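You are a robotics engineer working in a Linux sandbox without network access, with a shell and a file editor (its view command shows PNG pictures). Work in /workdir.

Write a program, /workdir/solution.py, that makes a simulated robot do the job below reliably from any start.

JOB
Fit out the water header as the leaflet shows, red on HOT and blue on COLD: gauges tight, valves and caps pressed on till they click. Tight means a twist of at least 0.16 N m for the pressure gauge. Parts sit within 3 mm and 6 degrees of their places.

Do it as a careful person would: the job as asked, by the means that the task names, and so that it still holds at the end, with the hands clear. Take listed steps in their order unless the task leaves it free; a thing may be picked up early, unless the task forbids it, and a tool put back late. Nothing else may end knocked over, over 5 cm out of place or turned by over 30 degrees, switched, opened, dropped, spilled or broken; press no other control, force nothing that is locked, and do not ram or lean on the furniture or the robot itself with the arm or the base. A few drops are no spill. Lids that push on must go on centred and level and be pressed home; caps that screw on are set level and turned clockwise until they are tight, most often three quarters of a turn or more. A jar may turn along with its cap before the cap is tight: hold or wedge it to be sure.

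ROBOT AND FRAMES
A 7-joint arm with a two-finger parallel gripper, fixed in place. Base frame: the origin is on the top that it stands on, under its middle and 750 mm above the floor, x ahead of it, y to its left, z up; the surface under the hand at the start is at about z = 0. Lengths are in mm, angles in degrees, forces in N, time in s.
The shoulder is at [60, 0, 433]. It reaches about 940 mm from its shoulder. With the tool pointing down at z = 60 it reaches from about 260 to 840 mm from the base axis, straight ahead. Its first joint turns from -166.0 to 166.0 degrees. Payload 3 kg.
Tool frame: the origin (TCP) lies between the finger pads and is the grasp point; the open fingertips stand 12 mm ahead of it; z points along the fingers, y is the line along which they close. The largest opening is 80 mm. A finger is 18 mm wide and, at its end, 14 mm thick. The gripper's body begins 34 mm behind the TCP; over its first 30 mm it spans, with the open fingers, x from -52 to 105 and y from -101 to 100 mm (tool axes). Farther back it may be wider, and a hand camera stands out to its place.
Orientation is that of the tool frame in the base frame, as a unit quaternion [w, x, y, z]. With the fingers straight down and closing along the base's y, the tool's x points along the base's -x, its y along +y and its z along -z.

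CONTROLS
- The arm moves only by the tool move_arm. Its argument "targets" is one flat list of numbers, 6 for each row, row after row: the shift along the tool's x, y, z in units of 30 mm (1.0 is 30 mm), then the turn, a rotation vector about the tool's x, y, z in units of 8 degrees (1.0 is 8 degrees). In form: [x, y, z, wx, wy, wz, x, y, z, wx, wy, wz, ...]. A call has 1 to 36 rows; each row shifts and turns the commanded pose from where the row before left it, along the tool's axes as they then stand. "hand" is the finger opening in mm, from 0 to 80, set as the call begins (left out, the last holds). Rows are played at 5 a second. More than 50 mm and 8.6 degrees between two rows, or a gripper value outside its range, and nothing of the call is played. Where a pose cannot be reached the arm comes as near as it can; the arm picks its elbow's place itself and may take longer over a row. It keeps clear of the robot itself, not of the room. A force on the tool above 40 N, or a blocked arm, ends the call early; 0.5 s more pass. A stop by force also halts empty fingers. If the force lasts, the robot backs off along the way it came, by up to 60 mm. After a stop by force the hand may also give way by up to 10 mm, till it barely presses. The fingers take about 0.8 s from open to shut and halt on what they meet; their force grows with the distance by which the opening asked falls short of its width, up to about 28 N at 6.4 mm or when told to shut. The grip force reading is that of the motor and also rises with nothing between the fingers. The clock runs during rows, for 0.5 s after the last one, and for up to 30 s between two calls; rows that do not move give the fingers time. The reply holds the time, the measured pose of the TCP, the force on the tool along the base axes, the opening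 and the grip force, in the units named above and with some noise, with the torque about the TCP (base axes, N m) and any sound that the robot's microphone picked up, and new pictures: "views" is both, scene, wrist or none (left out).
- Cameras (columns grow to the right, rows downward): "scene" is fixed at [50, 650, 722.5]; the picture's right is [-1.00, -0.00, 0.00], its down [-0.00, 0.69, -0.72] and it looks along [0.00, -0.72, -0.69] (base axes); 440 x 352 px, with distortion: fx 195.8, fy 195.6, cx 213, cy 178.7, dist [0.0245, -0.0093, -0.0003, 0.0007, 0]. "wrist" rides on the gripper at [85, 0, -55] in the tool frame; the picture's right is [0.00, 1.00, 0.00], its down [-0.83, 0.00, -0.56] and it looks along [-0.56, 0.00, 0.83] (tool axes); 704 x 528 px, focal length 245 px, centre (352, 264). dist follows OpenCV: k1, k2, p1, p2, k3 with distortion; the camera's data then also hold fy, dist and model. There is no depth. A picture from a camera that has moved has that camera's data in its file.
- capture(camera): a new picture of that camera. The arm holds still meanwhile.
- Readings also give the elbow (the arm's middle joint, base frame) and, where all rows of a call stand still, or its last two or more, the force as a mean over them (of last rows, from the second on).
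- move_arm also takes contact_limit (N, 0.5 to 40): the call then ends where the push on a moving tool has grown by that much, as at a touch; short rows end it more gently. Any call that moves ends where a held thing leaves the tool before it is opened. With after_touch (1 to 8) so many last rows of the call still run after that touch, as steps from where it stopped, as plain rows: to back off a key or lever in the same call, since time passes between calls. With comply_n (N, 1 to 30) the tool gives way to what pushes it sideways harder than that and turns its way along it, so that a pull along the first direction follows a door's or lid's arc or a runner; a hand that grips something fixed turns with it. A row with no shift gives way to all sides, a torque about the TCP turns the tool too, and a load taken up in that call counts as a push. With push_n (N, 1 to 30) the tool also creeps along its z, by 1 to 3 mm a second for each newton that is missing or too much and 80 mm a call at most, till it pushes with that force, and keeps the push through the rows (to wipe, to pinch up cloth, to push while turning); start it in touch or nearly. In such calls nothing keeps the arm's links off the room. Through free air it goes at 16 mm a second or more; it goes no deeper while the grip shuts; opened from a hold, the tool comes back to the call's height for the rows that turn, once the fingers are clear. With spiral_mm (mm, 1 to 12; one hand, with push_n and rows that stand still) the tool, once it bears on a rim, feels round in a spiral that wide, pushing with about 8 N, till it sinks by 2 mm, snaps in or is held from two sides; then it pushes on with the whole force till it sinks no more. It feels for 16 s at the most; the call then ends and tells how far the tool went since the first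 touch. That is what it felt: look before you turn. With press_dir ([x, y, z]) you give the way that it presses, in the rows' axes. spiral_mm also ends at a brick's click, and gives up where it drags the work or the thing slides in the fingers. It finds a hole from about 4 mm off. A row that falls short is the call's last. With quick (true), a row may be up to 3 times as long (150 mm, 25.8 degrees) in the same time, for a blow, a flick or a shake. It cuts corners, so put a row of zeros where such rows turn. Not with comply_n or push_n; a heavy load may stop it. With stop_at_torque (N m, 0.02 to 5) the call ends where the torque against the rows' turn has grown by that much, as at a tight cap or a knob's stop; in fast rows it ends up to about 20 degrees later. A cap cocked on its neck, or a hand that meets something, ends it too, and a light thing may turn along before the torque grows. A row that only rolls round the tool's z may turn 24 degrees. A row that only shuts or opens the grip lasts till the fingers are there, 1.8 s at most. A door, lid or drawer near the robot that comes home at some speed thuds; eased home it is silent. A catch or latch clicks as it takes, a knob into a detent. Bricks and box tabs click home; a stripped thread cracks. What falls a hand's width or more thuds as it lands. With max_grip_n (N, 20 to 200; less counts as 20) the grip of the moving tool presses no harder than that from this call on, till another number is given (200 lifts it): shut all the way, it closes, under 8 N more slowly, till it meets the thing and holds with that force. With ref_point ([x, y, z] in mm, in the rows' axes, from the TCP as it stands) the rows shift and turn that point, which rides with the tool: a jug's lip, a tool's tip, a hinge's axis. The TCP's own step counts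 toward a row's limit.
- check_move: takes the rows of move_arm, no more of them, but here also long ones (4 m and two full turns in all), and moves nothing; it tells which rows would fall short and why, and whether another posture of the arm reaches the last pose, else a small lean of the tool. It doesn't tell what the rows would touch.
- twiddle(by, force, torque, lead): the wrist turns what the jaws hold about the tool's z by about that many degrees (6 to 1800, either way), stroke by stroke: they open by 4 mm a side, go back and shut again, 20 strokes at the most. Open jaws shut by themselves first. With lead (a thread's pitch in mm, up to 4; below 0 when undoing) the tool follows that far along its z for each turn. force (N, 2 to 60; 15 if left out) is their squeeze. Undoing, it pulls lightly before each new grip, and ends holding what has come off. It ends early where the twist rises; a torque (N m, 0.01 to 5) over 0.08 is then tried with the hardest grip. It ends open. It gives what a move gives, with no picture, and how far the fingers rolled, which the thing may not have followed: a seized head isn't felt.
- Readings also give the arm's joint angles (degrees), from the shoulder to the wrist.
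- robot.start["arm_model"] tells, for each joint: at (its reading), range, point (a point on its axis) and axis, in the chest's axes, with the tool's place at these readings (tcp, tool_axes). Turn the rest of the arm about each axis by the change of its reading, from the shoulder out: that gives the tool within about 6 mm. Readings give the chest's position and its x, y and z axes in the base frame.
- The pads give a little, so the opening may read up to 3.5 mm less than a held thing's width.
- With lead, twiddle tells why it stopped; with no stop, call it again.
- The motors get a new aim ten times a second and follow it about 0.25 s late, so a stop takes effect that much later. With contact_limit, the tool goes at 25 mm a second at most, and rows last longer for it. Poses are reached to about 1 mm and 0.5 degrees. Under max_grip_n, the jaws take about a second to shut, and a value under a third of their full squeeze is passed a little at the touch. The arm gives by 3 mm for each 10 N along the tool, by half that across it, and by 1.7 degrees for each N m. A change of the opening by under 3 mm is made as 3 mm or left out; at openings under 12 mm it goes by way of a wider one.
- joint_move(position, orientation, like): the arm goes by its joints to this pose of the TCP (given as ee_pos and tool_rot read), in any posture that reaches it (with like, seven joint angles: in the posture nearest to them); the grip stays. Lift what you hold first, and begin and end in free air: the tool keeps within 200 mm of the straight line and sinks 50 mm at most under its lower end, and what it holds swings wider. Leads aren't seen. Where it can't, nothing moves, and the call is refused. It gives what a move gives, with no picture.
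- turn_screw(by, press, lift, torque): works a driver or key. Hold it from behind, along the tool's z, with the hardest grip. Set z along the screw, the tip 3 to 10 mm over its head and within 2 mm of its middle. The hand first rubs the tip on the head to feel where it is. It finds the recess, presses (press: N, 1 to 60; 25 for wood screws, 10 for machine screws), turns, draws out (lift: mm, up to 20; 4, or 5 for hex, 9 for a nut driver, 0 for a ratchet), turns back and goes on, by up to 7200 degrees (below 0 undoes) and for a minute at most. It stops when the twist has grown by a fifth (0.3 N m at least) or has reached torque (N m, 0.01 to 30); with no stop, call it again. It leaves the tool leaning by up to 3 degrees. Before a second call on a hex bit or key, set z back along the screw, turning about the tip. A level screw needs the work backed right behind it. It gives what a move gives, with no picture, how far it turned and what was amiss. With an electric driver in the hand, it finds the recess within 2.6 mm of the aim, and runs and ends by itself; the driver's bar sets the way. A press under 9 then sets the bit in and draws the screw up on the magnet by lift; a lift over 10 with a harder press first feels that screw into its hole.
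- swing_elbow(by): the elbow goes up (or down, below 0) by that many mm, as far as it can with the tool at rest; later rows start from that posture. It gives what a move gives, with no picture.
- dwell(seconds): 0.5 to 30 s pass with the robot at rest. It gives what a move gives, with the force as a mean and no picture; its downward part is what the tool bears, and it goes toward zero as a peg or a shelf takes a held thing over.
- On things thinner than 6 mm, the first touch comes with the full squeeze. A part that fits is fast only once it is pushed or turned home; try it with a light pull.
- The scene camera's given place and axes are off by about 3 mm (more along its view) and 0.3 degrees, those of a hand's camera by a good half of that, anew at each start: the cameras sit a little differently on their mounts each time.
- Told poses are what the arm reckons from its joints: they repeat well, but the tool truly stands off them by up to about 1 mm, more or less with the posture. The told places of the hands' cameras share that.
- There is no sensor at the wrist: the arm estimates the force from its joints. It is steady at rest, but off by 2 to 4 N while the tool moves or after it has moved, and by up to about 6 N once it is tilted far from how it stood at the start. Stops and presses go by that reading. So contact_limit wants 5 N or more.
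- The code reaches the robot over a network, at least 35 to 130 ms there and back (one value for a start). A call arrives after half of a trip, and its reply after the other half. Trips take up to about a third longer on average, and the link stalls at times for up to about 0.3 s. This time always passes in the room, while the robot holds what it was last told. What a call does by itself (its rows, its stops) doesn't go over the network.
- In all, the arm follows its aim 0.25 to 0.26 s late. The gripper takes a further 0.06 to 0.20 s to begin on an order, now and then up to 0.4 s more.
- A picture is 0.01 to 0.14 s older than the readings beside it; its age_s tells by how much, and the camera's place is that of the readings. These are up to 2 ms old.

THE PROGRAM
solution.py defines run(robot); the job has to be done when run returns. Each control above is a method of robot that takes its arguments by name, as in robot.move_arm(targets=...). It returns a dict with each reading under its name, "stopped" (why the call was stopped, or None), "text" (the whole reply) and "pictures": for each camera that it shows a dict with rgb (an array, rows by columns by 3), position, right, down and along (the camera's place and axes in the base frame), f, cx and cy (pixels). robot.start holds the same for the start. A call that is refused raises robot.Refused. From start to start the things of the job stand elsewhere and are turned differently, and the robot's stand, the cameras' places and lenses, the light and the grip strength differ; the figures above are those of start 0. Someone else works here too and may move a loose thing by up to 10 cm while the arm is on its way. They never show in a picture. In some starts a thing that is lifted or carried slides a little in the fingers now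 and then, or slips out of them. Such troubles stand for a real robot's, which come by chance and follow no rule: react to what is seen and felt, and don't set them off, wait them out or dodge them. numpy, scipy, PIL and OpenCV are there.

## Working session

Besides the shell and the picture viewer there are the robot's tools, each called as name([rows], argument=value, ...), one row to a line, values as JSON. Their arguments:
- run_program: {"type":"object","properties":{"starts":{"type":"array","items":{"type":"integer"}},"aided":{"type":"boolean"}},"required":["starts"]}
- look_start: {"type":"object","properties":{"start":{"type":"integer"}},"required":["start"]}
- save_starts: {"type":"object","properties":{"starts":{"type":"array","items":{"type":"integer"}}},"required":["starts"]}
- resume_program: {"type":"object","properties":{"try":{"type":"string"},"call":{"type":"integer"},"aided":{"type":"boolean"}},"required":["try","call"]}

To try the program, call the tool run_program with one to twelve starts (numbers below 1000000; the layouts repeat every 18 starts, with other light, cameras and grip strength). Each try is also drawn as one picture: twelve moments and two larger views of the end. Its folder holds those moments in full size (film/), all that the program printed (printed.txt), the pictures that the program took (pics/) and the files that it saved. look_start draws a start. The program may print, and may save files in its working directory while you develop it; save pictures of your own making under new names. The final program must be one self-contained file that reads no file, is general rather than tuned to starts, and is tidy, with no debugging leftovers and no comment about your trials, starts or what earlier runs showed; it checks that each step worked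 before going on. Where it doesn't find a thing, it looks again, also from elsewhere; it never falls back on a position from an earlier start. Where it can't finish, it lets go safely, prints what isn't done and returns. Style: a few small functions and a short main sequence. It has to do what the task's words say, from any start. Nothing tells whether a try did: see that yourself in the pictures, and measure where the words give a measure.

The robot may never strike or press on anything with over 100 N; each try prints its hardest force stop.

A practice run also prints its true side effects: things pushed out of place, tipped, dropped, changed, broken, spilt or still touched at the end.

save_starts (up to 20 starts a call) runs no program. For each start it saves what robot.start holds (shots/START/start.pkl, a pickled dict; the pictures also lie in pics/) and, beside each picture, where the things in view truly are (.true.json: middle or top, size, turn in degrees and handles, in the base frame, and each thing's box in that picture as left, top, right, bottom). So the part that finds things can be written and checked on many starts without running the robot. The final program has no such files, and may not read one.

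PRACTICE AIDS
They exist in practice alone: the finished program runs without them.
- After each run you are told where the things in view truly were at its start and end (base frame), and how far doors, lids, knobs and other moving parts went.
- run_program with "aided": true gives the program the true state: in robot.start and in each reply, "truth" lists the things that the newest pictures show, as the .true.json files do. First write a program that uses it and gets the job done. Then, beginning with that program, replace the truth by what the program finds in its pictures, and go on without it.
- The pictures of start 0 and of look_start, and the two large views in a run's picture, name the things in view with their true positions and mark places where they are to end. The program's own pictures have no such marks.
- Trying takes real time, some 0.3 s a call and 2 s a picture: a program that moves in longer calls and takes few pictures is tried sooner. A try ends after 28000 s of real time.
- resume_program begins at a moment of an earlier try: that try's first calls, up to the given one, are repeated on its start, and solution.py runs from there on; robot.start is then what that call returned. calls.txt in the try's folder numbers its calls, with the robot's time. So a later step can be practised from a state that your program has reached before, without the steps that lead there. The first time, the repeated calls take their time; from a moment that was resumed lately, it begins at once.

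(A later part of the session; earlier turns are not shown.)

```bash
cd /workdir; ls; ls src dev; wc -l src/*.py; cat src/a_base.py src/b_shapes.py src/c_models.py
```

```text
dev
pics
runs
shots
solution.py
src
start0
view
dev:
base.py
calib.pkl
collect.py
g.py
lib.py
models.py
mont.py
shapefit.py
sheet.py
t1.py
t10.py
t11.py
t12.py
t13.py
t14.py
t15.py
t16.py
t17.py
t2.py
t3.py
t4.py
t5.py
t6.py
t7.py
t8.py
t9.py

src:
a_base.py
b_shapes.py
c_models.py
d_vision.py
e_scene.py
f_arm.py
   78 src/a_base.py
   94 src/b_shapes.py
   69 src/c_models.py
  266 src/d_vision.py
  155 src/e_scene.py
  110 src/f_arm.py
  772 total
"""Fit out the water header: gauges, valves, pipe stubs and test caps, in the leaflet's order.

Lengths are mm, angles degrees. Poses are 4x4 matrices in the base frame. A part's own z runs
from its foot to its top; a valve's lever points along its own x.
"""
import copy
import itertools

import cv2
import numpy as np
from scipy.spatial.transform import Rotation

X, Y, Z = np.eye(3)


# ---------------------------------------------------------------- geometry

def pose(at=(0, 0, 0), turn=(0, 0, 0)):
    """The pose at a point, turned by a rotation vector."""
    T = np.eye(4)
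    T[:3, :3] = cv2.Rodrigues(np.radians(np.asarray(turn, float)))[0]
    T[:3, 3] = at
    return T


def inverse(T):
    out = np.eye(4)
    out[:3, :3] = T[:3, :3].T
    out[:3, 3] = -T[:3, 3] @ T[:3, :3]
    return out


def apply(T, points):
    return np.asarray(points, float) @ T[:3, :3].T + T[:3, 3]


def shifted(T, by):
    return pose(by) @ T


def unit(v):
    return v / np.maximum(np.linalg.norm(v, axis=-1, keepdims=True), 1e-9)


def heading(v):
    return np.degrees(np.arctan2(v[1], v[0]))


def towards(angle):
    return np.array([np.cos(np.radians(angle)), np.sin(np.radians(angle)), 0.0])


def angle_between(a, b):
    return np.degrees(np.arccos(np.clip(unit(a) @ unit(b), -1, 1)))


def turn_between(A, B):
    """The rotation vector, in A's axes, that turns A into B."""
    return Rotation.from_matrix(A[:3, :3].T @ B[:3, :3]).as_rotvec(degrees=True)


def spaced(path, step, turn=8.0):
    """The path with poses put in, so that none is more than a step or a turn from the one before."""
    out = [path[0]]
    for A, B in zip(path, path[1:]):
        shift, swing = B[:3, 3] - A[:3, 3], turn_between(A, B)
        n = int(max(np.linalg.norm(shift) / step, np.linalg.norm(swing) / turn)) + 1
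        out += [shifted(A @ pose(turn=swing * t), shift * t) for t in np.arange(1, n + 1) / n]
    return out


def wrapped(angle):
    return (angle + 180) % 360 - 180


def hand_pose(at, yaw, pitch=0.0, roll=0.0):
    """Fingers down, the camera looking towards yaw; pitch swings the fingers that way."""
    return pose(at, Z * yaw) @ pose(turn=X * roll) @ pose(turn=Y * (180 - pitch))


# ---------------------------------------------------------------- shapes

PAINTS = RED, BLUE, BRASS, COPPER, WOOD, BLACK, WHITE = range(7)
NOTHING = -1


class Piece:
    """A convex solid of one paint between two polygons."""

    def __init__(self, paint, foot, top):
        self.paint, n = paint, len(foot)
        self.corners = np.vstack([foot, top])
        self.middle = self.corners.mean(0)
        self.radius = np.linalg.norm(self.corners - self.middle, axis=1).max()
        after = np.roll(np.arange(n), -1)
        end = unit(np.cross(top[1] - top[0], top[2] - top[1]))
        self.normals = np.vstack([unit(np.cross(foot[after] - foot, top - foot)), -end, end])
        self.offsets = (self.normals * np.vstack([foot, foot[:1], top[:1]])).sum(1)
        self.edges = [edge for i, j in enumerate(after) for edge in
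                      ((foot[i], foot[j], i, n), (top[i], top[j], i, n + 1), (foot[j], top[j], i, j))]
        self.faces = [(foot[i], foot[j], top[j], top[i]) for i, j in enumerate(after)]
        for ring in (foot, top):
            self.faces += [(ring[i], ring[j], ring.mean(0), ring.mean(0)) for i, j in enumerate(after)]
        self.face_normals = self.normals[np.r_[0:n, [n] * n, [n + 1] * n]]


def drum(paint, z0, z1, r0, r1=None, at=np.eye(4), sides=24):
    angles = np.arange(sides) * 2 * np.pi / sides
    ring = np.c_[np.cos(angles), np.sin(angles), 0 * angles] * (1 + (np.pi / sides) ** 2 / 6)
    return Piece(paint, apply(at, ring * r0 + Z * z0), apply(at, ring * (r1 or r0) + Z * z1))


def block(paint, xs, ys, zs):
    ring = np.array([[xs[i], ys[j], 0.0] for i, j in ((0, 0), (1, 0), (1, 1), (0, 1))])
    return Piece(paint, ring + Z * zs[0], ring + Z * zs[1])


class Shape:
    """Pieces joined into one thing, with points spread along its edges and over its skin."""

    def __init__(self, pieces, edge_step=1.5, skin_step=4.0, dots=110):
        self.pieces = pieces
        edges, skin = [], []
        for piece in pieces:
            for a, b, i, j in piece.edges:
                n = max(1, round(np.linalg.norm(b - a) / edge_step))
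                edges += [np.r_[a + (b - a) * t, unit(b - a), piece.normals[i], piece.normals[j],
                                piece.middle, piece.paint] for t in (np.arange(n) + 0.5) / n]
            for (a, b, c, d), normal in zip(piece.faces, piece.face_normals):
                area = np.linalg.norm(np.cross(c - a, d - b)) / 2
                m, n = (max(1, round(np.linalg.norm(side) / skin_step)) for side in (b - a, d - a))
                for s, t in itertools.product((np.arange(m) + 0.5) / m, (np.arange(n) + 0.5) / n):
                    point = (a + (b - a) * s) * (1 - t) + (d + (c - d) * s) * t
                    share = area / (m * n) * (2 * (1 - t) if (c == d).all() else 1)
                    skin.append(np.r_[point, normal, share, piece.paint])
        self.edges, skin = np.array(edges), np.array(skin)
        self.skin = skin[~self.contains(skin[:, :3] + 0.3 * skin[:, 3:6])]
        self.points = np.vstack([self.skin[:, :3]] + [piece.corners for piece in pieces])
        area = np.cumsum(self.skin[:, 6])
        self.dots = self.skin[np.searchsorted(area, (np.arange(dots) + 0.5) / dots * area[-1])]
        self.dots[:, 6] = area[-1] / dots

    def contains(self, points):
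        return np.any([(points @ p.normals.T < p.offsets).all(1) for p in self.pieces], axis=0)

    def cast(self, eye, points):
        """Paint first met by the rays from eye through points, and where (1 at the point)."""
        rays = points - eye
        paint, reach = np.full(len(rays), NOTHING), np.full(len(rays), np.inf)
        for p in self.pieces:
            near = np.linalg.norm(np.cross(unit(rays), p.middle - eye), axis=1) < p.radius
            near = np.flatnonzero(near)
            slope = rays[near] @ p.normals.T + 1e-12
            t = (p.offsets - p.normals @ eye) / slope
            enter, leave = np.where(slope < 0, t, 0).max(1), np.where(slope > 0, t, np.inf).min(1)
            hit = (enter < leave) & (enter < reach[near])
            paint[near[hit]], reach[near[hit]] = p.paint, enter[hit]
        return paint, reach

    def outline(self, eye, focal):
        """Seen borders between paints: points, outward directions, inner and outer paints."""
        sight = self.edges[:, :3] - eye
        e = self.edges[(sight * self.edges[:, 6:9]).sum(1) * (sight * self.edges[:, 9:12]).sum(1) < 0]
        points, paint = e[:, :3], e[:, 15].astype(int)
        out = unit(np.cross(e[:, 3:6], points - eye))
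        out *= np.sign((out * (points - e[:, 12:15])).sum(1, keepdims=True))
        far = np.linalg.norm(points - eye, axis=1)
        pixel = out * far[:, None] / focal
        _, reach = self.cast(eye, points + 0.1 * pixel)
        inner, outer = self.cast(eye, points - pixel)[0], self.cast(eye, points + 1.5 * pixel)[0]
        seen = (inner == paint) & (outer != paint) & ((1 - reach) * far < 1.0)
        return points[seen], out[seen], paint[seen], outer[seen]


# ---------------------------------------------------------------- the things of the job

# The header's frame: origin between the middle spigots, x towards the gauges, y towards HOT.
SPIGOT_TOP, NIPPLE_TOP, NIPPLE_X, SPIGOT_XS = 72.5, 68.0, 165.0, (-75.0, 0.0, 75.0)
ROW_Y = {RED: 42.0, BLUE: -42.0}
BOARD = block(WOOD, (-139.7, 239.3), (-84.7, 84.7), (0, 18.1))
BENCH_X, BENCH_Y = (-545, 645), (-545, 150)


def header_shape():
    pieces = [BOARD]
    for paint, y in ROW_Y.items():
        along, nipple = pose((0, y, 36.2), Y * 90), pose((NIPPLE_X, y, 0))
        pieces += [drum(COPPER, *size, at=along)
                   for size in ((-121, 216, 13.1), (-121.1, -109.2, 14.6), (204.1, 216.1, 14.6))]
        pieces += [block(paint, xs, (y - 16.8, y + 16.8), (18, 50.7)) for xs in ((-45.2, -30.8), (96.8, 139.3))]
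        pieces += [drum(BRASS, 42, 56.5, 11.4, at=nipple), drum(BRASS, 56.5, NIPPLE_TOP, 5.8, at=nipple)]
        for spigot in (pose((x, y, 0)) for x in SPIGOT_XS):
            pieces += [drum(COPPER, 42, 56.5, 11.4, at=spigot), drum(COPPER, 56.5, SPIGOT_TOP, 7.7, at=spigot)]
    return Shape(pieces, 3, 6, 600)


def easel(xs, foot, top):
    """The room taken by a sign behind the header; its front runs from y = foot up to y = top."""
    return Piece(WHITE, block(WHITE, xs, (foot, 400), (0, 0)).corners[:4],
                 block(WHITE, xs, (top, 400), (260, 260)).corners[:4])


HEADER = header_shape()
SIGNS = Shape([easel((-450, 110), 118, 262), easel((128, 570), 134, 185)], 500, 12)
ROBOT_STAND = Shape([block(BLACK, (-200, 147), (-130, 215), (60, 100))], 500, 10)


class Kind:
    """A sort of thing: its shape, the ways it rests (tilt, roll) and where the pads hold it."""

    def __init__(self, name, paint, pieces, stances, width=0.0, hold=0.0):
        self.name, self.paint, self.stances, self.width, self.hold = name, paint, stances, width, hold
        self.shape = Shape(pieces)
        self.corners = np.vstack([piece.corners for piece in pieces])
        self.length = self.corners[:, 2].max()
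        self.middle = Z * self.length / 2


def valve(name, paint):
    profile = ((8.4, 12.7), (15.5, 12.7), (21.4, 13.65), (32.7, 13.65), (38.7, 12.7), (52.1, 12.7))
    pieces = [drum(paint, z0, z1, r0, r1) for (z0, r0), (z1, r1) in zip(profile, profile[1:])]
    pieces += [drum(BRASS, 0, 1, 12.7, 13.7), drum(BRASS, 1, 8.4, 13.7), drum(BLACK, 52.1, 57, 11.85),
               drum(paint, 12, 18, 4, at=pose(Z * 28, Y * 90), sides=12),
               block(paint, (17.5, 24.3), (-3.1, 3.1), (14.9, 41.5))]
    return Kind(name, paint, pieces, ((90, 65), (90, -65), (0, 0), (180, 0)), 25, 48.5)


def stub(name, paint):
    return Kind(name, paint, [drum(paint, 0, 80, 7.85)], ((0, 0), (90, 0)), 16, 69)


VALVES = {RED: valve("red valve", RED), BLUE: valve("blue valve", BLUE)}
STUBS = {RED: stub("red stub", RED), BLUE: stub("blue stub", BLUE)}
CAP = Kind("cap", BRASS, [drum(BLACK, 0, 5.1, 12), drum(BRASS, 5.1, 24.2, 12.9), drum(BRASS, 24.2, 27.2, 12.9, 10)],
           ((0, 0), (90, 0), (180, 0)), 26, 16.5)
GAUGE = Kind("gauge", WHITE, [drum(BRASS, 0, 17.3, 12), drum(BLACK, 17.3, 19.3, 21.5, 24.5), drum(BLACK, 19.3, 37.8, 24.55),
                              drum(BLACK, 37.8, 38.7, 24.55, 22.8), drum(WHITE, 38.3, 38.8, 22.1)],
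             ((0, 0), (40, 0), (90, 0), (180, 0)), 50, 28.3)
RACK = Kind("rack", WOOD, [block(WOOD, (-75, 75), (-25, 25), (0, 24))], ((0, 0),))
HOLES = ((-50, 0, 5), (0, 0, 5), (50, 0, 5))
KIT = {VALVES[RED]: 3, VALVES[BLUE]: 3, CAP: 6, GAUGE: 2, RACK: 2, STUBS[RED]: 3, STUBS[BLUE]: 3}
```

```bash
cd /workdir; cat src/d_vision.py
```

```text
# ---------------------------------------------------------------- seeing

CAMERA_IN_TOOL = pose((85, 0, -55)) @ pose(turn=-Y * 34.22) @ pose(turn=Z * 90)
PAD_Z = 3.7


def ramp(value, zero, one):
    return np.clip((value - zero) / (one - zero), 0, 1)


def grey_of(pictures):
    """The colour that grey things have in these pictures."""
    colours = np.vstack([p["rgb"][::6, ::6].reshape(-1, 3) for p in pictures]) + 0.5
    colours = colours[(colours.min(1) > 0.65 * colours.max(1)) & (abs(colours.max(1) - 140) < 105)]
    return np.median(colours / colours.mean(1, keepdims=True), 0)


def paint_maps(rgb):
    """How much each pixel looks like each paint, from 0 to 1."""
    hue, sat, val = cv2.split(cv2.cvtColor(cv2.GaussianBlur(rgb, (0, 0), 0.7), cv2.COLOR_RGB2HSV))
    hue = (hue + 60) % 360 - 60
    lit = ramp(val, 0.04, 0.10)
    around = cv2.resize(cv2.medianBlur((val[::4, ::4] * 255).astype(np.uint8), 41), val.shape[::-1]) / 255

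    def band(low, high, soft):
        return ramp(hue, low - soft, low + soft) * ramp(hue, high + soft, high - soft) * lit

    red = band(-25, 11, 3) * ramp(sat, 0.22, 0.5)
    blue = band(200, 245, 10) * ramp(sat, 0.18, 0.42)
    brass = np.maximum(band(31, 65, 3) * ramp(sat, 0.42, 0.58), band(44, 68, 3) * ramp(sat, 0.15, 0.25) * ramp(val, 0.6, 0.8))
    copper = band(11, 28, 3) * ramp(sat, 0.4, 0.52)
    wood = band(24, 44, 3) * ramp(sat, 0.11, 0.19) * ramp(sat, 0.62, 0.5)
    black = ramp(val / (around + 0.01), 0.8, 0.5) * np.maximum(ramp(sat, 0.4, 0.25), ramp(val, 0.16, 0.1))
    white = ramp(val / (around + 0.01), 0.9, 1.25) * ramp(sat, 0.2, 0.1)
    return np.float32([red, blue, brass, copper, wood, black, white])


def finger_pieces(gap):
    """The pads, the fingers and the face of the gripper's body, in the tool frame."""
    def level(side, x, y0, y1, z):
        y0, y1 = sorted((side * (gap / 2 + y0), side * (gap / 2 + y1)))
        return np.array([[-x, y0, z], [x, y0, z], [x, y1, z], [-x, y1, z]], float)

    pieces = [block(WHITE, (-24, 24), (-101, 101), (-64, -34))]
    for side in (-1, 1):
        pieces += [Piece(BLACK, level(side, 9, 0, 8, -5), level(side, 9, 0, 8, 12)),
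                   Piece(WHITE, level(side, 9, 8, 14, -5), level(side, 9, 8, 14, 12)),
                   Piece(WHITE, level(side, 10.5, 16, 26.5, -25), level(side, 9, 7, 15, -5)),
                   Piece(WHITE, level(side, 10.5, 9, 26.5, -36), level(side, 10.5, 9, 26.5, -25))]
    return pieces


class View:
    """One picture of the hand's camera; mount is that camera's offset from its told place."""

    def __init__(self, picture, gap, grey, mount=np.eye(4)):
        self.rgb = np.minimum(picture["rgb"] / (255 * grey), 1).astype(np.float32)
        self.focal, self.centre = picture["f"], np.array([picture["cx"], picture["cy"]]) - 0.5
        self.told = pose(picture["position"])
        self.told[:3, :3] = Rotation.from_matrix(
            np.c_[picture["right"], picture["down"], picture["along"]]).as_matrix()
        self.tool, self.gap = self.told @ inverse(CAMERA_IN_TOOL), gap
        self.paints = paint_maps(self.rgb)
        self.set_mount(mount)

    def set_mount(self, mount):
        """clear is where the hand does not hide the room; open is what no known thing explains."""
        self.camera = self.told @ mount
        hand = np.zeros(self.rgb.shape[:2], np.uint8)
        for piece in finger_pieces(self.gap):
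            cv2.fillConvexPoly(hand, self.hull(piece, self.tool), 1, shift=3)
        hand[[0, -1]] = hand[:, [0, -1]] = 1
        self.clear = 1 - cv2.dilate(hand, np.ones((5, 5))).astype(np.float32)
        self.open = self.clear.copy()

    def colourless(self):
        """This view with all that is red or blue closed, since it may stand in front of what is sought."""
        view = copy.copy(self)
        view.open = self.open * (cv2.dilate(self.paints[RED] + self.paints[BLUE], np.ones((3, 3))) < 0.3)
        return view

    def hull(self, piece, T):
        """The piece's outline in eighths of a pixel."""
        corners = np.clip(self.project(apply(T, piece.corners)), -3000, 3000)
        return cv2.convexHull(np.round(8 * corners).astype(np.int32))[:, 0]

    def window(self, hulls):
        corners = np.vstack(hulls) // 8
        low, high = (np.clip(c, 0, self.rgb.shape[1::-1]) for c in (corners.min(0) - 7, corners.max(0) + 8))
        return low.astype(np.int32), np.s_[low[1]:high[1], low[0]:high[0]]

    def explain(self, shape, T):
        """Close the pixels that show this thing."""
        for piece in shape.pieces:
            hull = self.hull(piece, T)
            low, window = self.window([hull])
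            mask = np.zeros(self.open[window].shape, np.uint8)
            if mask.size:
                cv2.fillConvexPoly(mask, hull - 8 * low, 1, shift=3)
                mask = cv2.dilate(mask, np.ones((5, 5))) & (self.paints[piece.paint][window] > 0.3)
                self.open[window] *= 1 - cv2.dilate(mask, np.ones((3, 3)))

    def cover(self, kind, T):
        """Pixels that show the thing's paints, open pixels that should, all of its pixels, and spill."""
        eye = apply(inverse(T), self.camera[:3, 3])
        pieces = sorted(kind.shape.pieces, key=lambda p: -np.linalg.norm(p.middle - eye))
        hulls = [self.hull(piece, T) for piece in pieces]
        low, window = self.window(hulls)
        free = self.open[window]
        if not free.size or apply(inverse(self.camera) @ T, kind.corners)[:, 2].min() < 10:
            return np.zeros(4)
        label = np.zeros(free.shape, np.uint8)
        for piece, hull in zip(pieces, hulls):
            cv2.fillConvexPoly(label, hull - 8 * low, piece.paint + 1, shift=3)
        paints, inside = self.paints[(slice(None),) + window], np.minimum(label, 1)
        shown = sum((paints[p] * free)[label == p + 1].sum() for p in {piece.paint for piece in pieces})
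        rim = cv2.dilate(inside, np.ones((9, 9))) - cv2.dilate(inside, np.ones((3, 3)))
        due, whole = (free * inside).sum(), cv2.contourArea(cv2.convexHull(np.vstack(hulls))) / 64
        return np.array([shown, due, whole, due * (paints[kind.paint] * free * rim).sum() / (rim.sum() + 1)])

    def project(self, points):
        p = apply(inverse(self.camera), points)
        return self.centre + self.focal * p[..., :2] / np.maximum(p[..., 2:], 1.0)

    def on_level(self, pixels, z):
        """Where the rays through pixels come down to a height."""
        pixels = (np.asarray(pixels, float) - self.centre) / self.focal
        rays = pixels @ self.camera[:3, :2].T + self.camera[:3, 2]
        return self.camera[:3, 3] + rays * (z - self.camera[2, 3]) / np.minimum(rays[..., 2:], -1e-3)


def sample(image, pixels):
    """The image's values at pixels (rows by columns by 2); zero outside."""
    return cv2.remap(image, np.clip(pixels, -9, 9999).astype(np.float32), None, cv2.INTER_LINEAR)


def sample_paints(view, paints, pixels):
    out = np.zeros(pixels.shape[:2], np.float32)
    for paint in set(paints) - {NOTHING}:
        out[paints == paint] = sample(view.paints[paint], pixels[paints == paint])
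    return out


def find_borders(view, shape, T, reach):
    """Seek the shape's borders within reach pixels of where pose T puts them."""
    points, out, inner, outer = shape.outline(apply(inverse(T), view.camera[:3, 3]), view.focal)
    pixels = view.project(apply(T, points))
    seen = sample(view.clear, pixels[None])[0] > 0.99
    points, out, inner, outer, pixels = (a[seen] for a in (points, out, inner, outer, pixels))
    if not len(points):
        return points, pixels, pixels, np.zeros(0)
    normal = unit(view.project(apply(T, points + 0.1 * out)) - pixels)
    along = np.cross(out, points - apply(inverse(T), view.camera[:3, 3]))
    along = unit(view.project(apply(T, points + 0.1 * unit(along))) - pixels)
    normal = unit(normal - along * (normal * along).sum(1, keepdims=True))
    steps = np.arange(-2 * reach - 6, 2 * reach + 7) / 2
    line = pixels[:, None] + normal[:, None] * steps[None, :, None]
    colour = sum(sample(view.rgb, line + along[:, None] * k) for k in (-1, 0, 1)) / 3
    change = np.zeros(line.shape[:2])
    change[:, 1:-1] = np.linalg.norm(colour[:, 2:] - colour[:, :-2], axis=2)
    own, other = sample_paints(view, inner, line), sample_paints(view, outer, line)
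    likely = np.roll(own, 4, 1) * (1 - np.roll(own, -4, 1))
    likely *= np.where(outer[:, None] == NOTHING, 1, 0.3 + 0.7 * np.roll(other, -4, 1))
    score = change * likely * np.exp(-0.5 * (steps / reach) ** 2) * (abs(steps) <= reach)
    rows, best = np.arange(len(points))[:, None], score.argmax(1)[:, None]
    near = np.clip(best + np.arange(-2, 3), 0, len(steps) - 1)
    near = np.clip(near[rows, change[rows, near].argmax(1)[:, None]] + np.arange(-3, 4), 0, len(steps) - 1)
    peak = np.maximum(change[rows, near] - 0.5 * change[rows, near].max(1, keepdims=True), 0) + 1e-9
    found = pixels + normal * ((peak * steps[near]).sum(1) / peak.sum(1))[:, None]
    return points, found, normal, ramp(score.max(1), 0.008, 0.04)


def nudged(T, frame, step):
    """T after a shift and a turn (six numbers) in the axes and about the origin of frame."""
    return frame @ pose(step[:3], step[3:]) @ inverse(frame) @ T


def misfit(view, borders, T):
    """Pixels by which the shape at T misses the borders found, weighted."""
    points, found, normal, weight = borders
    return np.sqrt(weight) * ((view.project(apply(T, points)) - found) * normal).sum(1)


def adjust(views, shape, placed, slack, reaches):
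    """The step, of about slack at most, with which placed(view, step) lays the shape on its borders."""
    step, slack = np.zeros(len(slack)), np.array(slack, float)
    for reach in reaches:
        borders = [find_borders(view, shape, placed(view, step * slack), reach) for view in views]

        def misses(s):
            return np.concatenate([misfit(v, b, placed(v, s * slack)) for v, b in zip(views, borders)])

        for _ in range(3):
            miss = misses(step)
            slope = np.array([misses(step + 1e-3 * e) - miss for e in np.eye(len(step))]) / 1e-3
            trusted = slope / (1 + (4 * miss / reach) ** 2)
            step -= np.linalg.solve(trusted @ slope.T + np.eye(len(step)), trusted @ miss + step)
    return step * slack


def fit(views, shape, guess, frame, slack, reaches=(8, 4, 2, 2)):
    """The pose near guess that the views show; slack is given in frame's axes."""
    return nudged(guess, frame, adjust(views, shape, lambda _, s: nudged(guess, frame, s), slack, reaches))


def calibrate(views, header):
    """The header's pose and the camera's mount, from views in which the camera sits as told."""
    def level(s):
        return header @ pose((s[0], s[1], 0), Z * s[2])

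    def placed(view, s):
        return view.camera @ inverse(view.told @ pose(s[3:6], s[6:])) @ level(s)

    step = adjust(views, HEADER, placed, (5, 5, 1, 1, 1, 1.5, 0.1, 0.1, 0.1), (8, 5, 3, 2, 2))
    return level(step), pose(step[3:6], step[6:])


def match(views, shape, poses):
    """A quick test of many poses: the open pixels that show the shape's paints, and those that should."""
    dots, poses = shape.dots, np.array(poses)
    points = (poses[:, :3, :3] @ dots[:, :3].T + poses[:, :3, 3:]).transpose(2, 0, 1)
    normals = (poses[:, :3, :3] @ dots[:, 3:6].T).transpose(2, 0, 1)
    shown, due = np.zeros(len(poses)), np.zeros(len(poses))
    for view in views:
        back = view.camera[:3, 3] - points
        depth = np.maximum(-back @ view.camera[:3, 2], 1)
        pixels = view.project(points)
        area = dots[0, 6] * np.maximum(np.einsum("ijk,ijk->ij", normals, back), 0) * view.focal ** 2 / depth ** 3
        area *= sample(view.open, pixels) * (depth > 20)
        shown += (area * sample_paints(view, dots[:, 7].astype(int), pixels)).sum(0)
        due += area.sum(0)
    return shown, due


def spots(view, paint, z, least):
    """Middles, at height z, of the patches of a paint that cover at least so many square mm."""
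    mask = (view.paints[paint] * view.clear > 0.5).astype(np.uint8)
    _, _, stats, middles = cv2.connectedComponentsWithStats(cv2.morphologyEx(mask, cv2.MORPH_OPEN, np.ones((2, 2))))
    places = view.on_level(middles[1:], z)
    depth = (places - view.camera[:3, 3]) @ view.camera[:3, 2]
    area = stats[1:, cv2.CC_STAT_AREA] * (depth / view.focal) ** 2
    return places[(area > least) & (area < 12000) & (np.linalg.norm(places, axis=1) < 1000)]


def level_frame(T):
    return pose(T[:3, 3])


def find_header(views):
    """The header's pose from a red and a blue clamp side by side, or None."""
    guesses = []
    for view in views:
        for red, blue in itertools.product(spots(view, RED, 48, 250), spots(view, BLUE, 48, 250)):
            if 60 < np.linalg.norm(red - blue) < 110:
                across = pose((red + blue) / 2 * [1, 1, 0], Z * (heading(red - blue) - 90))
                guesses += [across @ pose(turn=Z * turn) @ pose(-X * x)
                            for x in (117.5, -37.5) for turn in (-8, -4, 0, 4, 8)]
    if not guesses:
        return None
    shown, due = match(views, HEADER, guesses)
    best = guesses[np.argmax(shown - 0.4 * due)]
    best = fit(views, HEADER, best, level_frame(best), (20, 20, 1, 0.01, 0.01, 5), (10, 6, 3, 2))
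    shown, due = match(views, HEADER, [best])
    return pose(best[:3, 3] * [1, 1, 0], Z * heading(best[:, 0])) if shown[0] > 0.4 * due[0] > 0 else None
```

```bash
cd /workdir; cat src/e_scene.py src/f_arm.py; cat dev/lib.py dev/t15.py dev/sheet.py
```

```text
# ---------------------------------------------------------------- where the things are

class Thing:
    def __init__(self, kind, T):
        self.kind, self.pose = kind, T

    @property
    def centre(self):
        return apply(self.pose, self.kind.middle)

    @property
    def tilt(self):
        return angle_between(self.pose[:3, 2], Z)

    @property
    def points(self):
        return apply(self.pose, self.kind.shape.points)


def resting(kind, turned, at):
    """The pose, turned as given, with the middle over a point and the lowest corner at its height."""
    T = shifted(turned, at - apply(turned, kind.middle))
    return shifted(T, Z * (at[2] - apply(T, kind.corners)[:, 2].min()))


def best_views(views, thing, count=3):
    """The views that show most of the thing."""
    sizes = np.array([view.cover(thing.kind, thing.pose)[1] for view in views])
    return [views[i] for i in np.argsort(-sizes)[:count] if sizes[i] > max(30, 0.1 * sizes.max())]


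def judge(views, thing):
    """The share of the thing's open pixels that bear it out, their number, and the share in sight."""
    covers = np.array([view.cover(thing.kind, thing.pose) for view in views]).reshape(-1, 4)
    shown, due, _, spill = covers.sum(0)
    return (shown - 0.5 * spill) / (due + 1), due, max(covers[:, 1] / (covers[:, 2] + 30), default=0)


def gone(views, thing):
    """Whether the views, with all known things explained, show something else in the thing's place."""
    _, due, in_sight = judge(views, thing)
    return in_sight > 0.6 and due > 100


def find_lever(views, kind, T):
    """A valve's pose, rolled about its axis to where its lever shows."""
    def score(rolled):
        return sum(view.cover(kind, rolled)[:2] @ (1, -0.5) for view in views)

    return max((T @ pose(turn=Z * roll) for roll in range(0, 360, 12)), key=score)


def settle(views, thing, reaches=(8, 4, 2), rise=0.1):
    """Fit a thing's pose to the views; one that stands may be about rise higher or lower."""
    kind, standing = thing.kind, abs(thing.tilt - 90) > 84
    frame = pose(thing.centre, Z * heading(thing.pose[:, 2]))
    loose = len(views) > 1
    slack = (4, 4, rise, rise, rise, 8) if standing else (4, 4, 0.3 + loose, 10, 0.5 + 2 * loose, 6)
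    T = thing.pose
    if kind in VALVES.values():
        T = find_lever(views, kind, fit(views, kind.shape, T, frame, slack, reaches[:1]))
    return Thing(kind, fit(views, kind.shape, T, frame, slack, reaches))


class Scene:
    """The header, the parts fitted to it and the loose things on the bench."""

    def __init__(self, header):
        self.header, self.fitted, self.loose, self.held = header, [], [], None
        self.furniture = np.vstack([apply(header, SIGNS.points), ROBOT_STAND.points])
        grid = np.dstack(np.meshgrid(np.arange(*BENCH_X, 4.0), np.arange(*BENCH_Y, 4.0), 0))
        self.floor = BOARD.corners[:, 2].max() * (abs(grid - BOARD.middle) < np.ptp(BOARD.corners, axis=0) / 2)[..., :2].all(2)
        self.grid = apply(header, grid) + Z * self.floor[..., None]
        self.bench = ~ROBOT_STAND.contains((self.grid + 80 * Z).reshape(-1, 3)).reshape(self.floor.shape)

    def obstacles(self, without=None):
        things = [thing.points for thing in self.fitted + self.loose if thing is not without]
        return np.vstack([self.furniture, apply(self.header, HEADER.points)] + things)

    def missing(self, kind):
        return KIT[kind] - sum(thing.kind is kind for thing in self.fitted + self.loose + [self.held] if thing)

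    def seeds(self, views, paint, height, size):
        """Points of the bench over which the views show a paint at that height."""
        points, votes, weights = self.grid + Z * height, 0, 1e-3
        for view in views:
            pixels = view.project(points)
            weight = sample(view.open, pixels) * (300 / np.linalg.norm(points - view.camera[:3, 3], axis=2)) ** 4
            votes, weights = votes + weight * sample(view.paints[paint], pixels), weights + weight
        votes = cv2.blur(votes / weights, (size, size)) * self.bench
        order = np.argsort(-votes, axis=None)[:min(600, (votes > 0.4).sum())]
        return self.grid.reshape(-1, 3)[order]

    def guesses(self, views, kind, tilt, roll):
        """Likely things of one kind in one stance, no two of them at the same place."""
        headings = range(0, 360, 15) if tilt % 180 else range(0, 180, 10) if kind is RACK else (0,)
        turns = [resting(kind, pose(turn=Z * a) @ pose(turn=Y * tilt) @ pose(turn=Z * roll), 0 * Z) for a in headings]
        height = apply(turns[0], kind.middle)[2] if kind not in (GAUGE, RACK) else kind.length
        paint = BLACK if kind is GAUGE and tilt else kind.paint
        seeds = self.seeds(views, paint, height, 9 if kind in (GAUGE, RACK) else 3)
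        poses = np.repeat([turns], len(seeds), axis=0)
        poses[..., :3, 3] += seeds[:, None]
        poses, found = poses.reshape(-1, 4, 4), []
        if len(poses):
            shown, due = match(views, kind.shape, poses)
            centres, score = poses[:, :3] @ np.r_[kind.middle, 1], (shown - 0.45 * due) * (due > 40)
            while score.max() > 0 and len(found) < 2 * self.missing(kind) + 1:
                found.append(Thing(kind, poses[score.argmax()]))
                score[np.linalg.norm(centres - found[-1].centre, axis=1) < max(20, kind.width)] = 0
        return found

    def admit(self, views, things, least):
        """Enter the things that the views bear out, the best first, each pixel for one of them only."""
        def merit(thing):
            share, due, _ = judge(views, thing)
            return (share - 0.3) * due

        for thing in sorted(things, key=merit, reverse=True):
            share, _, in_sight = judge(views, thing)
            clash = any(other.kind.shape.contains(apply(inverse(other.pose), thing.points)).mean() > 0.3
                        for other in self.loose + self.fitted)
            if share > least and in_sight > 0.3 and not clash and self.missing(thing.kind) > 0:
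                self.loose.append(thing)
                for view in views:
                    view.explain(thing.kind.shape, thing.pose)

    def seek(self, views, kind, usual):
        """Seek things of a kind: as they are laid out, or else in any stance."""
        if kind is RACK:
            views = [view.colourless() for view in views]
        if usual and kind in STUBS.values():
            found = [Thing(kind, rack.pose @ pose(hole)) for rack in self.loose if rack.kind is RACK for hole in HOLES]
        else:
            stances = kind.stances[:1 + (kind in VALVES.values())] if usual else kind.stances
            found = [settle(best_views(views, thing), thing) for stance in stances
                     for thing in self.guesses(views, kind, *stance)]
        self.admit(views, found, 0.65 if usual else 0.6)

    def explain(self, views):
        for view in views:
            view.explain(HEADER, self.header)
            view.explain(ROBOT_STAND, np.eye(4))
            for thing in self.fitted + self.loose:
                view.explain(thing.kind.shape, thing.pose)

    def update(self, views):
        """Forget the things that are no longer where they were, and seek those that are missing."""
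        self.explain(views)
        self.loose = [thing for thing in self.loose if not gone(views, thing)]
        for usual, kind in itertools.product((True, False), KIT):
            if self.missing(kind) > 0:
                self.seek(views, kind, usual)
                self.explain(views if kind is RACK else [])


# ---------------------------------------------------------------- the arm

class Trouble(Exception):
    """A step did not go as it should."""


class Chain:
    """The arm's kinematics, for many postures at once."""

    def __init__(self, start):
        model, chest = start["arm_model"], pose(start["chest position"])
        chest[:3, :3] = np.transpose(start["chest axes"])
        self.zero, (self.low, self.high) = np.array(model["at"]), np.transpose(model["range"])
        self.points, self.axes = apply(chest, model["point"]), unit(model["axis"] @ chest[:3, :3].T)
        self.tool = pose(model["tcp"])
        self.tool[:3, :3] = Rotation.from_matrix(np.transpose(model["tool_axes"])).as_matrix()
        self.tool, self.shoulder = chest @ self.tool, self.points[0] * [1, 1, 0]

    def forward(self, joints):
        """The tool's poses, and the joints' points and axes."""
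        T, points, axes = np.tile(np.eye(4), (len(joints), 1, 1)), [], []
        for point, axis, angles in zip(self.points, self.axes, np.radians(joints - self.zero).T):
            points.append(T[:, :3, :3] @ point + T[:, :3, 3])
            axes.append(T[:, :3, :3] @ axis)
            link = np.tile(np.eye(4), (len(joints), 1, 1))
            link[:, :3, :3] = Rotation.from_rotvec(angles[:, None] * axis).as_matrix()
            link[:, :3, 3] = point - link[:, :3, :3] @ point
            T = T @ link
        return T @ self.tool, np.stack(points, 1), np.stack(axes, 1)

    def solve(self, goals, like=None):
        """Postures for tool poses, and the degrees that each has to spare (below 0: out of reach)."""
        goals = np.array(goals)
        bearings = heading((goals[:, :3, 3] - 200 * goals[:, :3, 2] - self.shoulder).T)
        joints = np.tile([0, 20, 0, 120, 0, 40, 0.0] if like is None else like, (len(goals), 1))
        if like is None:
            joints[:, 0], joints[:, 6] = bearings, wrapped(bearings - heading(-goals[:, :3, 0].T))
        for turn in range(30):
            tools, points, axes = self.forward(joints)
            swing = Rotation.from_matrix(goals[:, :3, :3] @ tools[:, :3, :3].transpose(0, 2, 1)).as_rotvec()
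            miss = np.c_[(goals - tools)[:, :3, 3] / 300, swing]
            J = np.dstack([np.cross(axes, tools[:, None, :3, 3] - points) / 300, axes]).transpose(0, 2, 1)
            drift = -np.radians(joints) * [0, 0, 0.5, 0, 0.05, 0, 0] * (turn < 24)
            rest = miss - (J @ drift[..., None])[..., 0]
            step = drift + (J.transpose(0, 2, 1) @ np.linalg.solve(
                J @ J.transpose(0, 2, 1) + 1e-3 * np.eye(6), rest[..., None]))[..., 0]
            joints += np.degrees(step / np.maximum(1, 2 * abs(step).max(1, keepdims=True)))
        joints[:, 6] = wrapped(joints[:, 6] + 45) - 45
        spare = np.minimum(joints - self.low, self.high - joints)
        spare[:, 3] = np.minimum(spare[:, 3], joints[:, 3] - STRAIGHT_ELBOW)
        return joints, np.where(np.linalg.norm(miss, axis=1) < 0.003, spare.min(1), -99)


STRAIGHT_ELBOW = 32


class Arm:
    """The robot's controls in terms of poses; aim is the pose that it was last told."""

    def __init__(self, robot):
        self.robot, self.chain, self.readings = robot, Chain(robot.start), dict(robot.start)
        self.aim = self.pose

    @property
    def pose(self):
        T = pose(self.readings["ee_pos"])
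        T[:3, :3] = Rotation.from_quat(np.roll(self.readings["tool_rot"], -1)).as_matrix()
        return T

    @property
    def joints(self):
        return np.array(self.readings["joint angles"], float)

    @property
    def gap(self):
        return self.readings["finger_gap"]

    def call(self, control, aim=None, **options):
        reply = getattr(self.robot, control)(**options)
        self.readings.update(reply)
        self.aim = self.aim if aim is None else aim
        if np.linalg.norm((self.aim - self.pose)[:3, 3]) > 2 or np.linalg.norm(turn_between(self.aim, self.pose)) > 1:
            self.aim = self.pose
        return reply

    def follow(self, path, step=45.0, **options):
        """Move through the poses; returns the last reply, which tells of a stop."""
        path = spaced([self.aim, *path], step)
        path.append(path[-1])
        rows = [np.r_[apply(inverse(A), B[:3, 3]) / 30, turn_between(A, B) / 8] for A, B in zip(path, path[1:])]
        for first in range(0, len(rows), 36):
            last = min(first + 36, len(rows))
            reply = self.call("move_arm", path[last], targets=np.ravel(rows[first:last]).tolist(), **options)
            if reply["stopped"]:
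                break
        return reply

    def move(self, *path, **options):
        """A move through free air."""
        stopped = self.follow(path, **options)["stopped"]
        if stopped:
            raise Trouble(f"a move was stopped: {stopped}")
        if np.linalg.norm((path[-1] - self.pose)[:3, 3]) > 5 or np.linalg.norm(turn_between(path[-1], self.pose)) > 3:
            raise Trouble("a move fell short")

    def grip(self, opening):
        self.call("move_arm", targets=[0.0] * 6, hand=float(opening))
        return self.gap
import sys,glob,json,os
src=''.join(open(f).read() for f in sorted(glob.glob('/workdir/src/*.py')))
exec(compile(src,'allsrc','exec'))
np.set_printoptions(precision=2,suppress=True,linewidth=160)
def loadpic(path):
    c=json.load(open(path+'.json')); c['rgb']=cv2.imread(path+'.png')[:,:,::-1].copy(); return c
def pics(run):
    return [f[:-4] for f in sorted(glob.glob(f'/workdir/runs/{run}/pics/*wrist.png'),key=lambda f:int(os.path.basename(f).split('_')[0]))]
def overlay(view,items,sc=2,crop=None,found=False,gain=1.2):
    im=cv2.resize(np.clip(view.rgb[:,:,::-1]*255*gain,0,255).astype(np.uint8),None,fx=sc,fy=sc,interpolation=cv2.INTER_CUBIC)
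    for shape,T in items:
        pts,out,a,b=shape.outline(apply(inverse(T),view.camera[:3,3]),view.focal)
        for p in view.project(apply(T,pts)):
            if abs(p).max()<2000: cv2.circle(im,tuple((((p+.5)*sc-.5)*16).astype(int)),8,(0,255,0),-1,cv2.LINE_AA,4)
        if found:
            P,q,n,w=find_borders(view,shape,T,3)
            for p in q[w>.3]: cv2.circle(im,tuple((((p+.5)*sc-.5)*16).astype(int)),8,(255,0,255),-1,cv2.LINE_AA,4)
    if crop: im=im[int(crop[1]*sc):int(crop[3]*sc),int(crop[0]*sc):int(crop[2]*sc)]
    return im
def grid(ims,nc,name='a'):
    ims=list(ims)
    while len(ims)%nc: ims.append(ims[0]*0)
    cv2.imwrite(f'/workdir/view/{name}.png',np.vstack([np.hstack(ims[i:i+nc]) for i in range(0,len(ims),nc)]))
def runof(n): return f'009_start{n}' if n<9 else f'010_start{n}'
def views(n,sel=slice(None)):
    P=[loadpic(p) for p in pics(runof(n))]; g=grey_of(P[1:7]); return [View(p,80,g) for p in P[sel]]
HPOS={0:(418.13,134.39,44.86),1:(452.95,169.27,44.95),2:(312.53,313.02,45.02),3:(200.05,441.2,90),4:(522.45,100.5,45.11),5:(420.83,134.5,44.92),6:(415.75,205.48,45.17),7:(438.76,-250,0),8:(438.88,98.12,0),9:(441.65,-199.56,.19),10:(437.24,98.88,0),11:(454.71,169.43,45),12:(439.88,-99.74,.09),13:(517.67,97.64,44.82),14:(486.81,133.72,45.06),15:(440.51,-150.51,0),16:(380.13,169.5,45.11),17:(441.1,-248.65,.22)}
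def H0(n): x,y,a=HPOS[n]; return pose((x,y,0),Z*(a-90))
import pickle
CAL=pickle.load(open('/workdir/dev/calib.pkl','rb'))
def cviews(n,sel=slice(None)):
    V=views(n,sel)
    for v in V: v.set_mount(CAL[n][1])
    return V
def truth(n):
    out={}
    for f in glob.glob(f'/workdir/shots/{n}/pics/*.true.json'):
        t=json.load(open(f)); t=t['things'] if isinstance(t,dict) else t
        for x in t: out[(x['name'],tuple(x.get('centre',x.get('top',[]))))]=x
    return list(out.values())
def compare(scene,n):
    tr=truth(n); used=set(); out=[]
    for t in scene.loose:
        c=t.centre; best=min(tr,key=lambda x:np.linalg.norm(np.array(x['centre'])-c))
        e=np.linalg.norm(np.array(best['centre'])[:2]-c[:2])
        ok=e<(9 if 'valve' in t.kind.name else 3) and all(w in best['name'] for w in t.kind.name.split())
        if ok and 'valve' in t.kind.name: ok=abs(wrapped(heading(t.pose[:,2])-best['yaw']+90))<6 and abs(t.tilt-90)<10
        elif ok: ok=t.tilt<3
        if ok: used.add(id(best))
        elif e>30 and (t.tilt<1 and t.kind in (GAUGE,CAP) or t.kind is VALVES[BLUE] and abs(t.tilt-90)<5): pass
        elif t.kind is RACK and e<3: pass
        else: out.append(f'{t.kind.name} {c.round()} tilt {t.tilt:.0f}'+(f' (near {best["name"]} {e:.1f})' if e<30 else ''))
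    return out,[(x['name'],x['centre']) for x in tr if id(x) not in used]
exec(open('/workdir/dev/lib.py').read())
import time
for n in eval(sys.argv[1]):
    V=cviews(n,slice(1,7)); S=Scene(CAL[n][0]); t=time.time(); S.update(V); t=time.time()-t
    V=cviews(n,slice(1,7))
    a,b=compare(S,n); print(n,round(t,1),'missing',{k.name:S.missing(k) for k in KIT if S.missing(k)},'\n   extra',a,'\n   unseen',b)
    print('   ',' '.join(f'{t.kind.name[-3:]}{judge(best_views(V,t),t)[0]:.2f}' for t in S.loose))
import sys,glob,cv2,numpy as np,os
run=sys.argv[1]; crop=eval(sys.argv[2]); sc=float(sys.argv[3]); nc=int(sys.argv[4])
fs=sorted(glob.glob(f'runs/{run}*/pics/*wrist.png'),key=lambda f:int(os.path.basename(f).split('_')[0]))
if len(sys.argv)>5: fs=[fs[i] for i in eval(sys.argv[5])]
ims=[]
for f in fs:
    a=cv2.imread(f)[crop[1]:crop[3],crop[0]:crop[2]]; a=cv2.resize(a,None,fx=sc,fy=sc,interpolation=cv2.INTER_CUBIC if sc>1 else cv2.INTER_AREA)
    cv2.putText(a,os.path.basename(f).split('_')[0],(3,16),0,.55,(0,255,255),2); ims.append(a)
while len(ims)%nc: ims.append(ims[0]*0)
cv2.imwrite('view/a.png',np.vstack([np.hstack(ims[i:i+nc]) for i in range(0,len(ims),nc)]))
print(len(fs))
```

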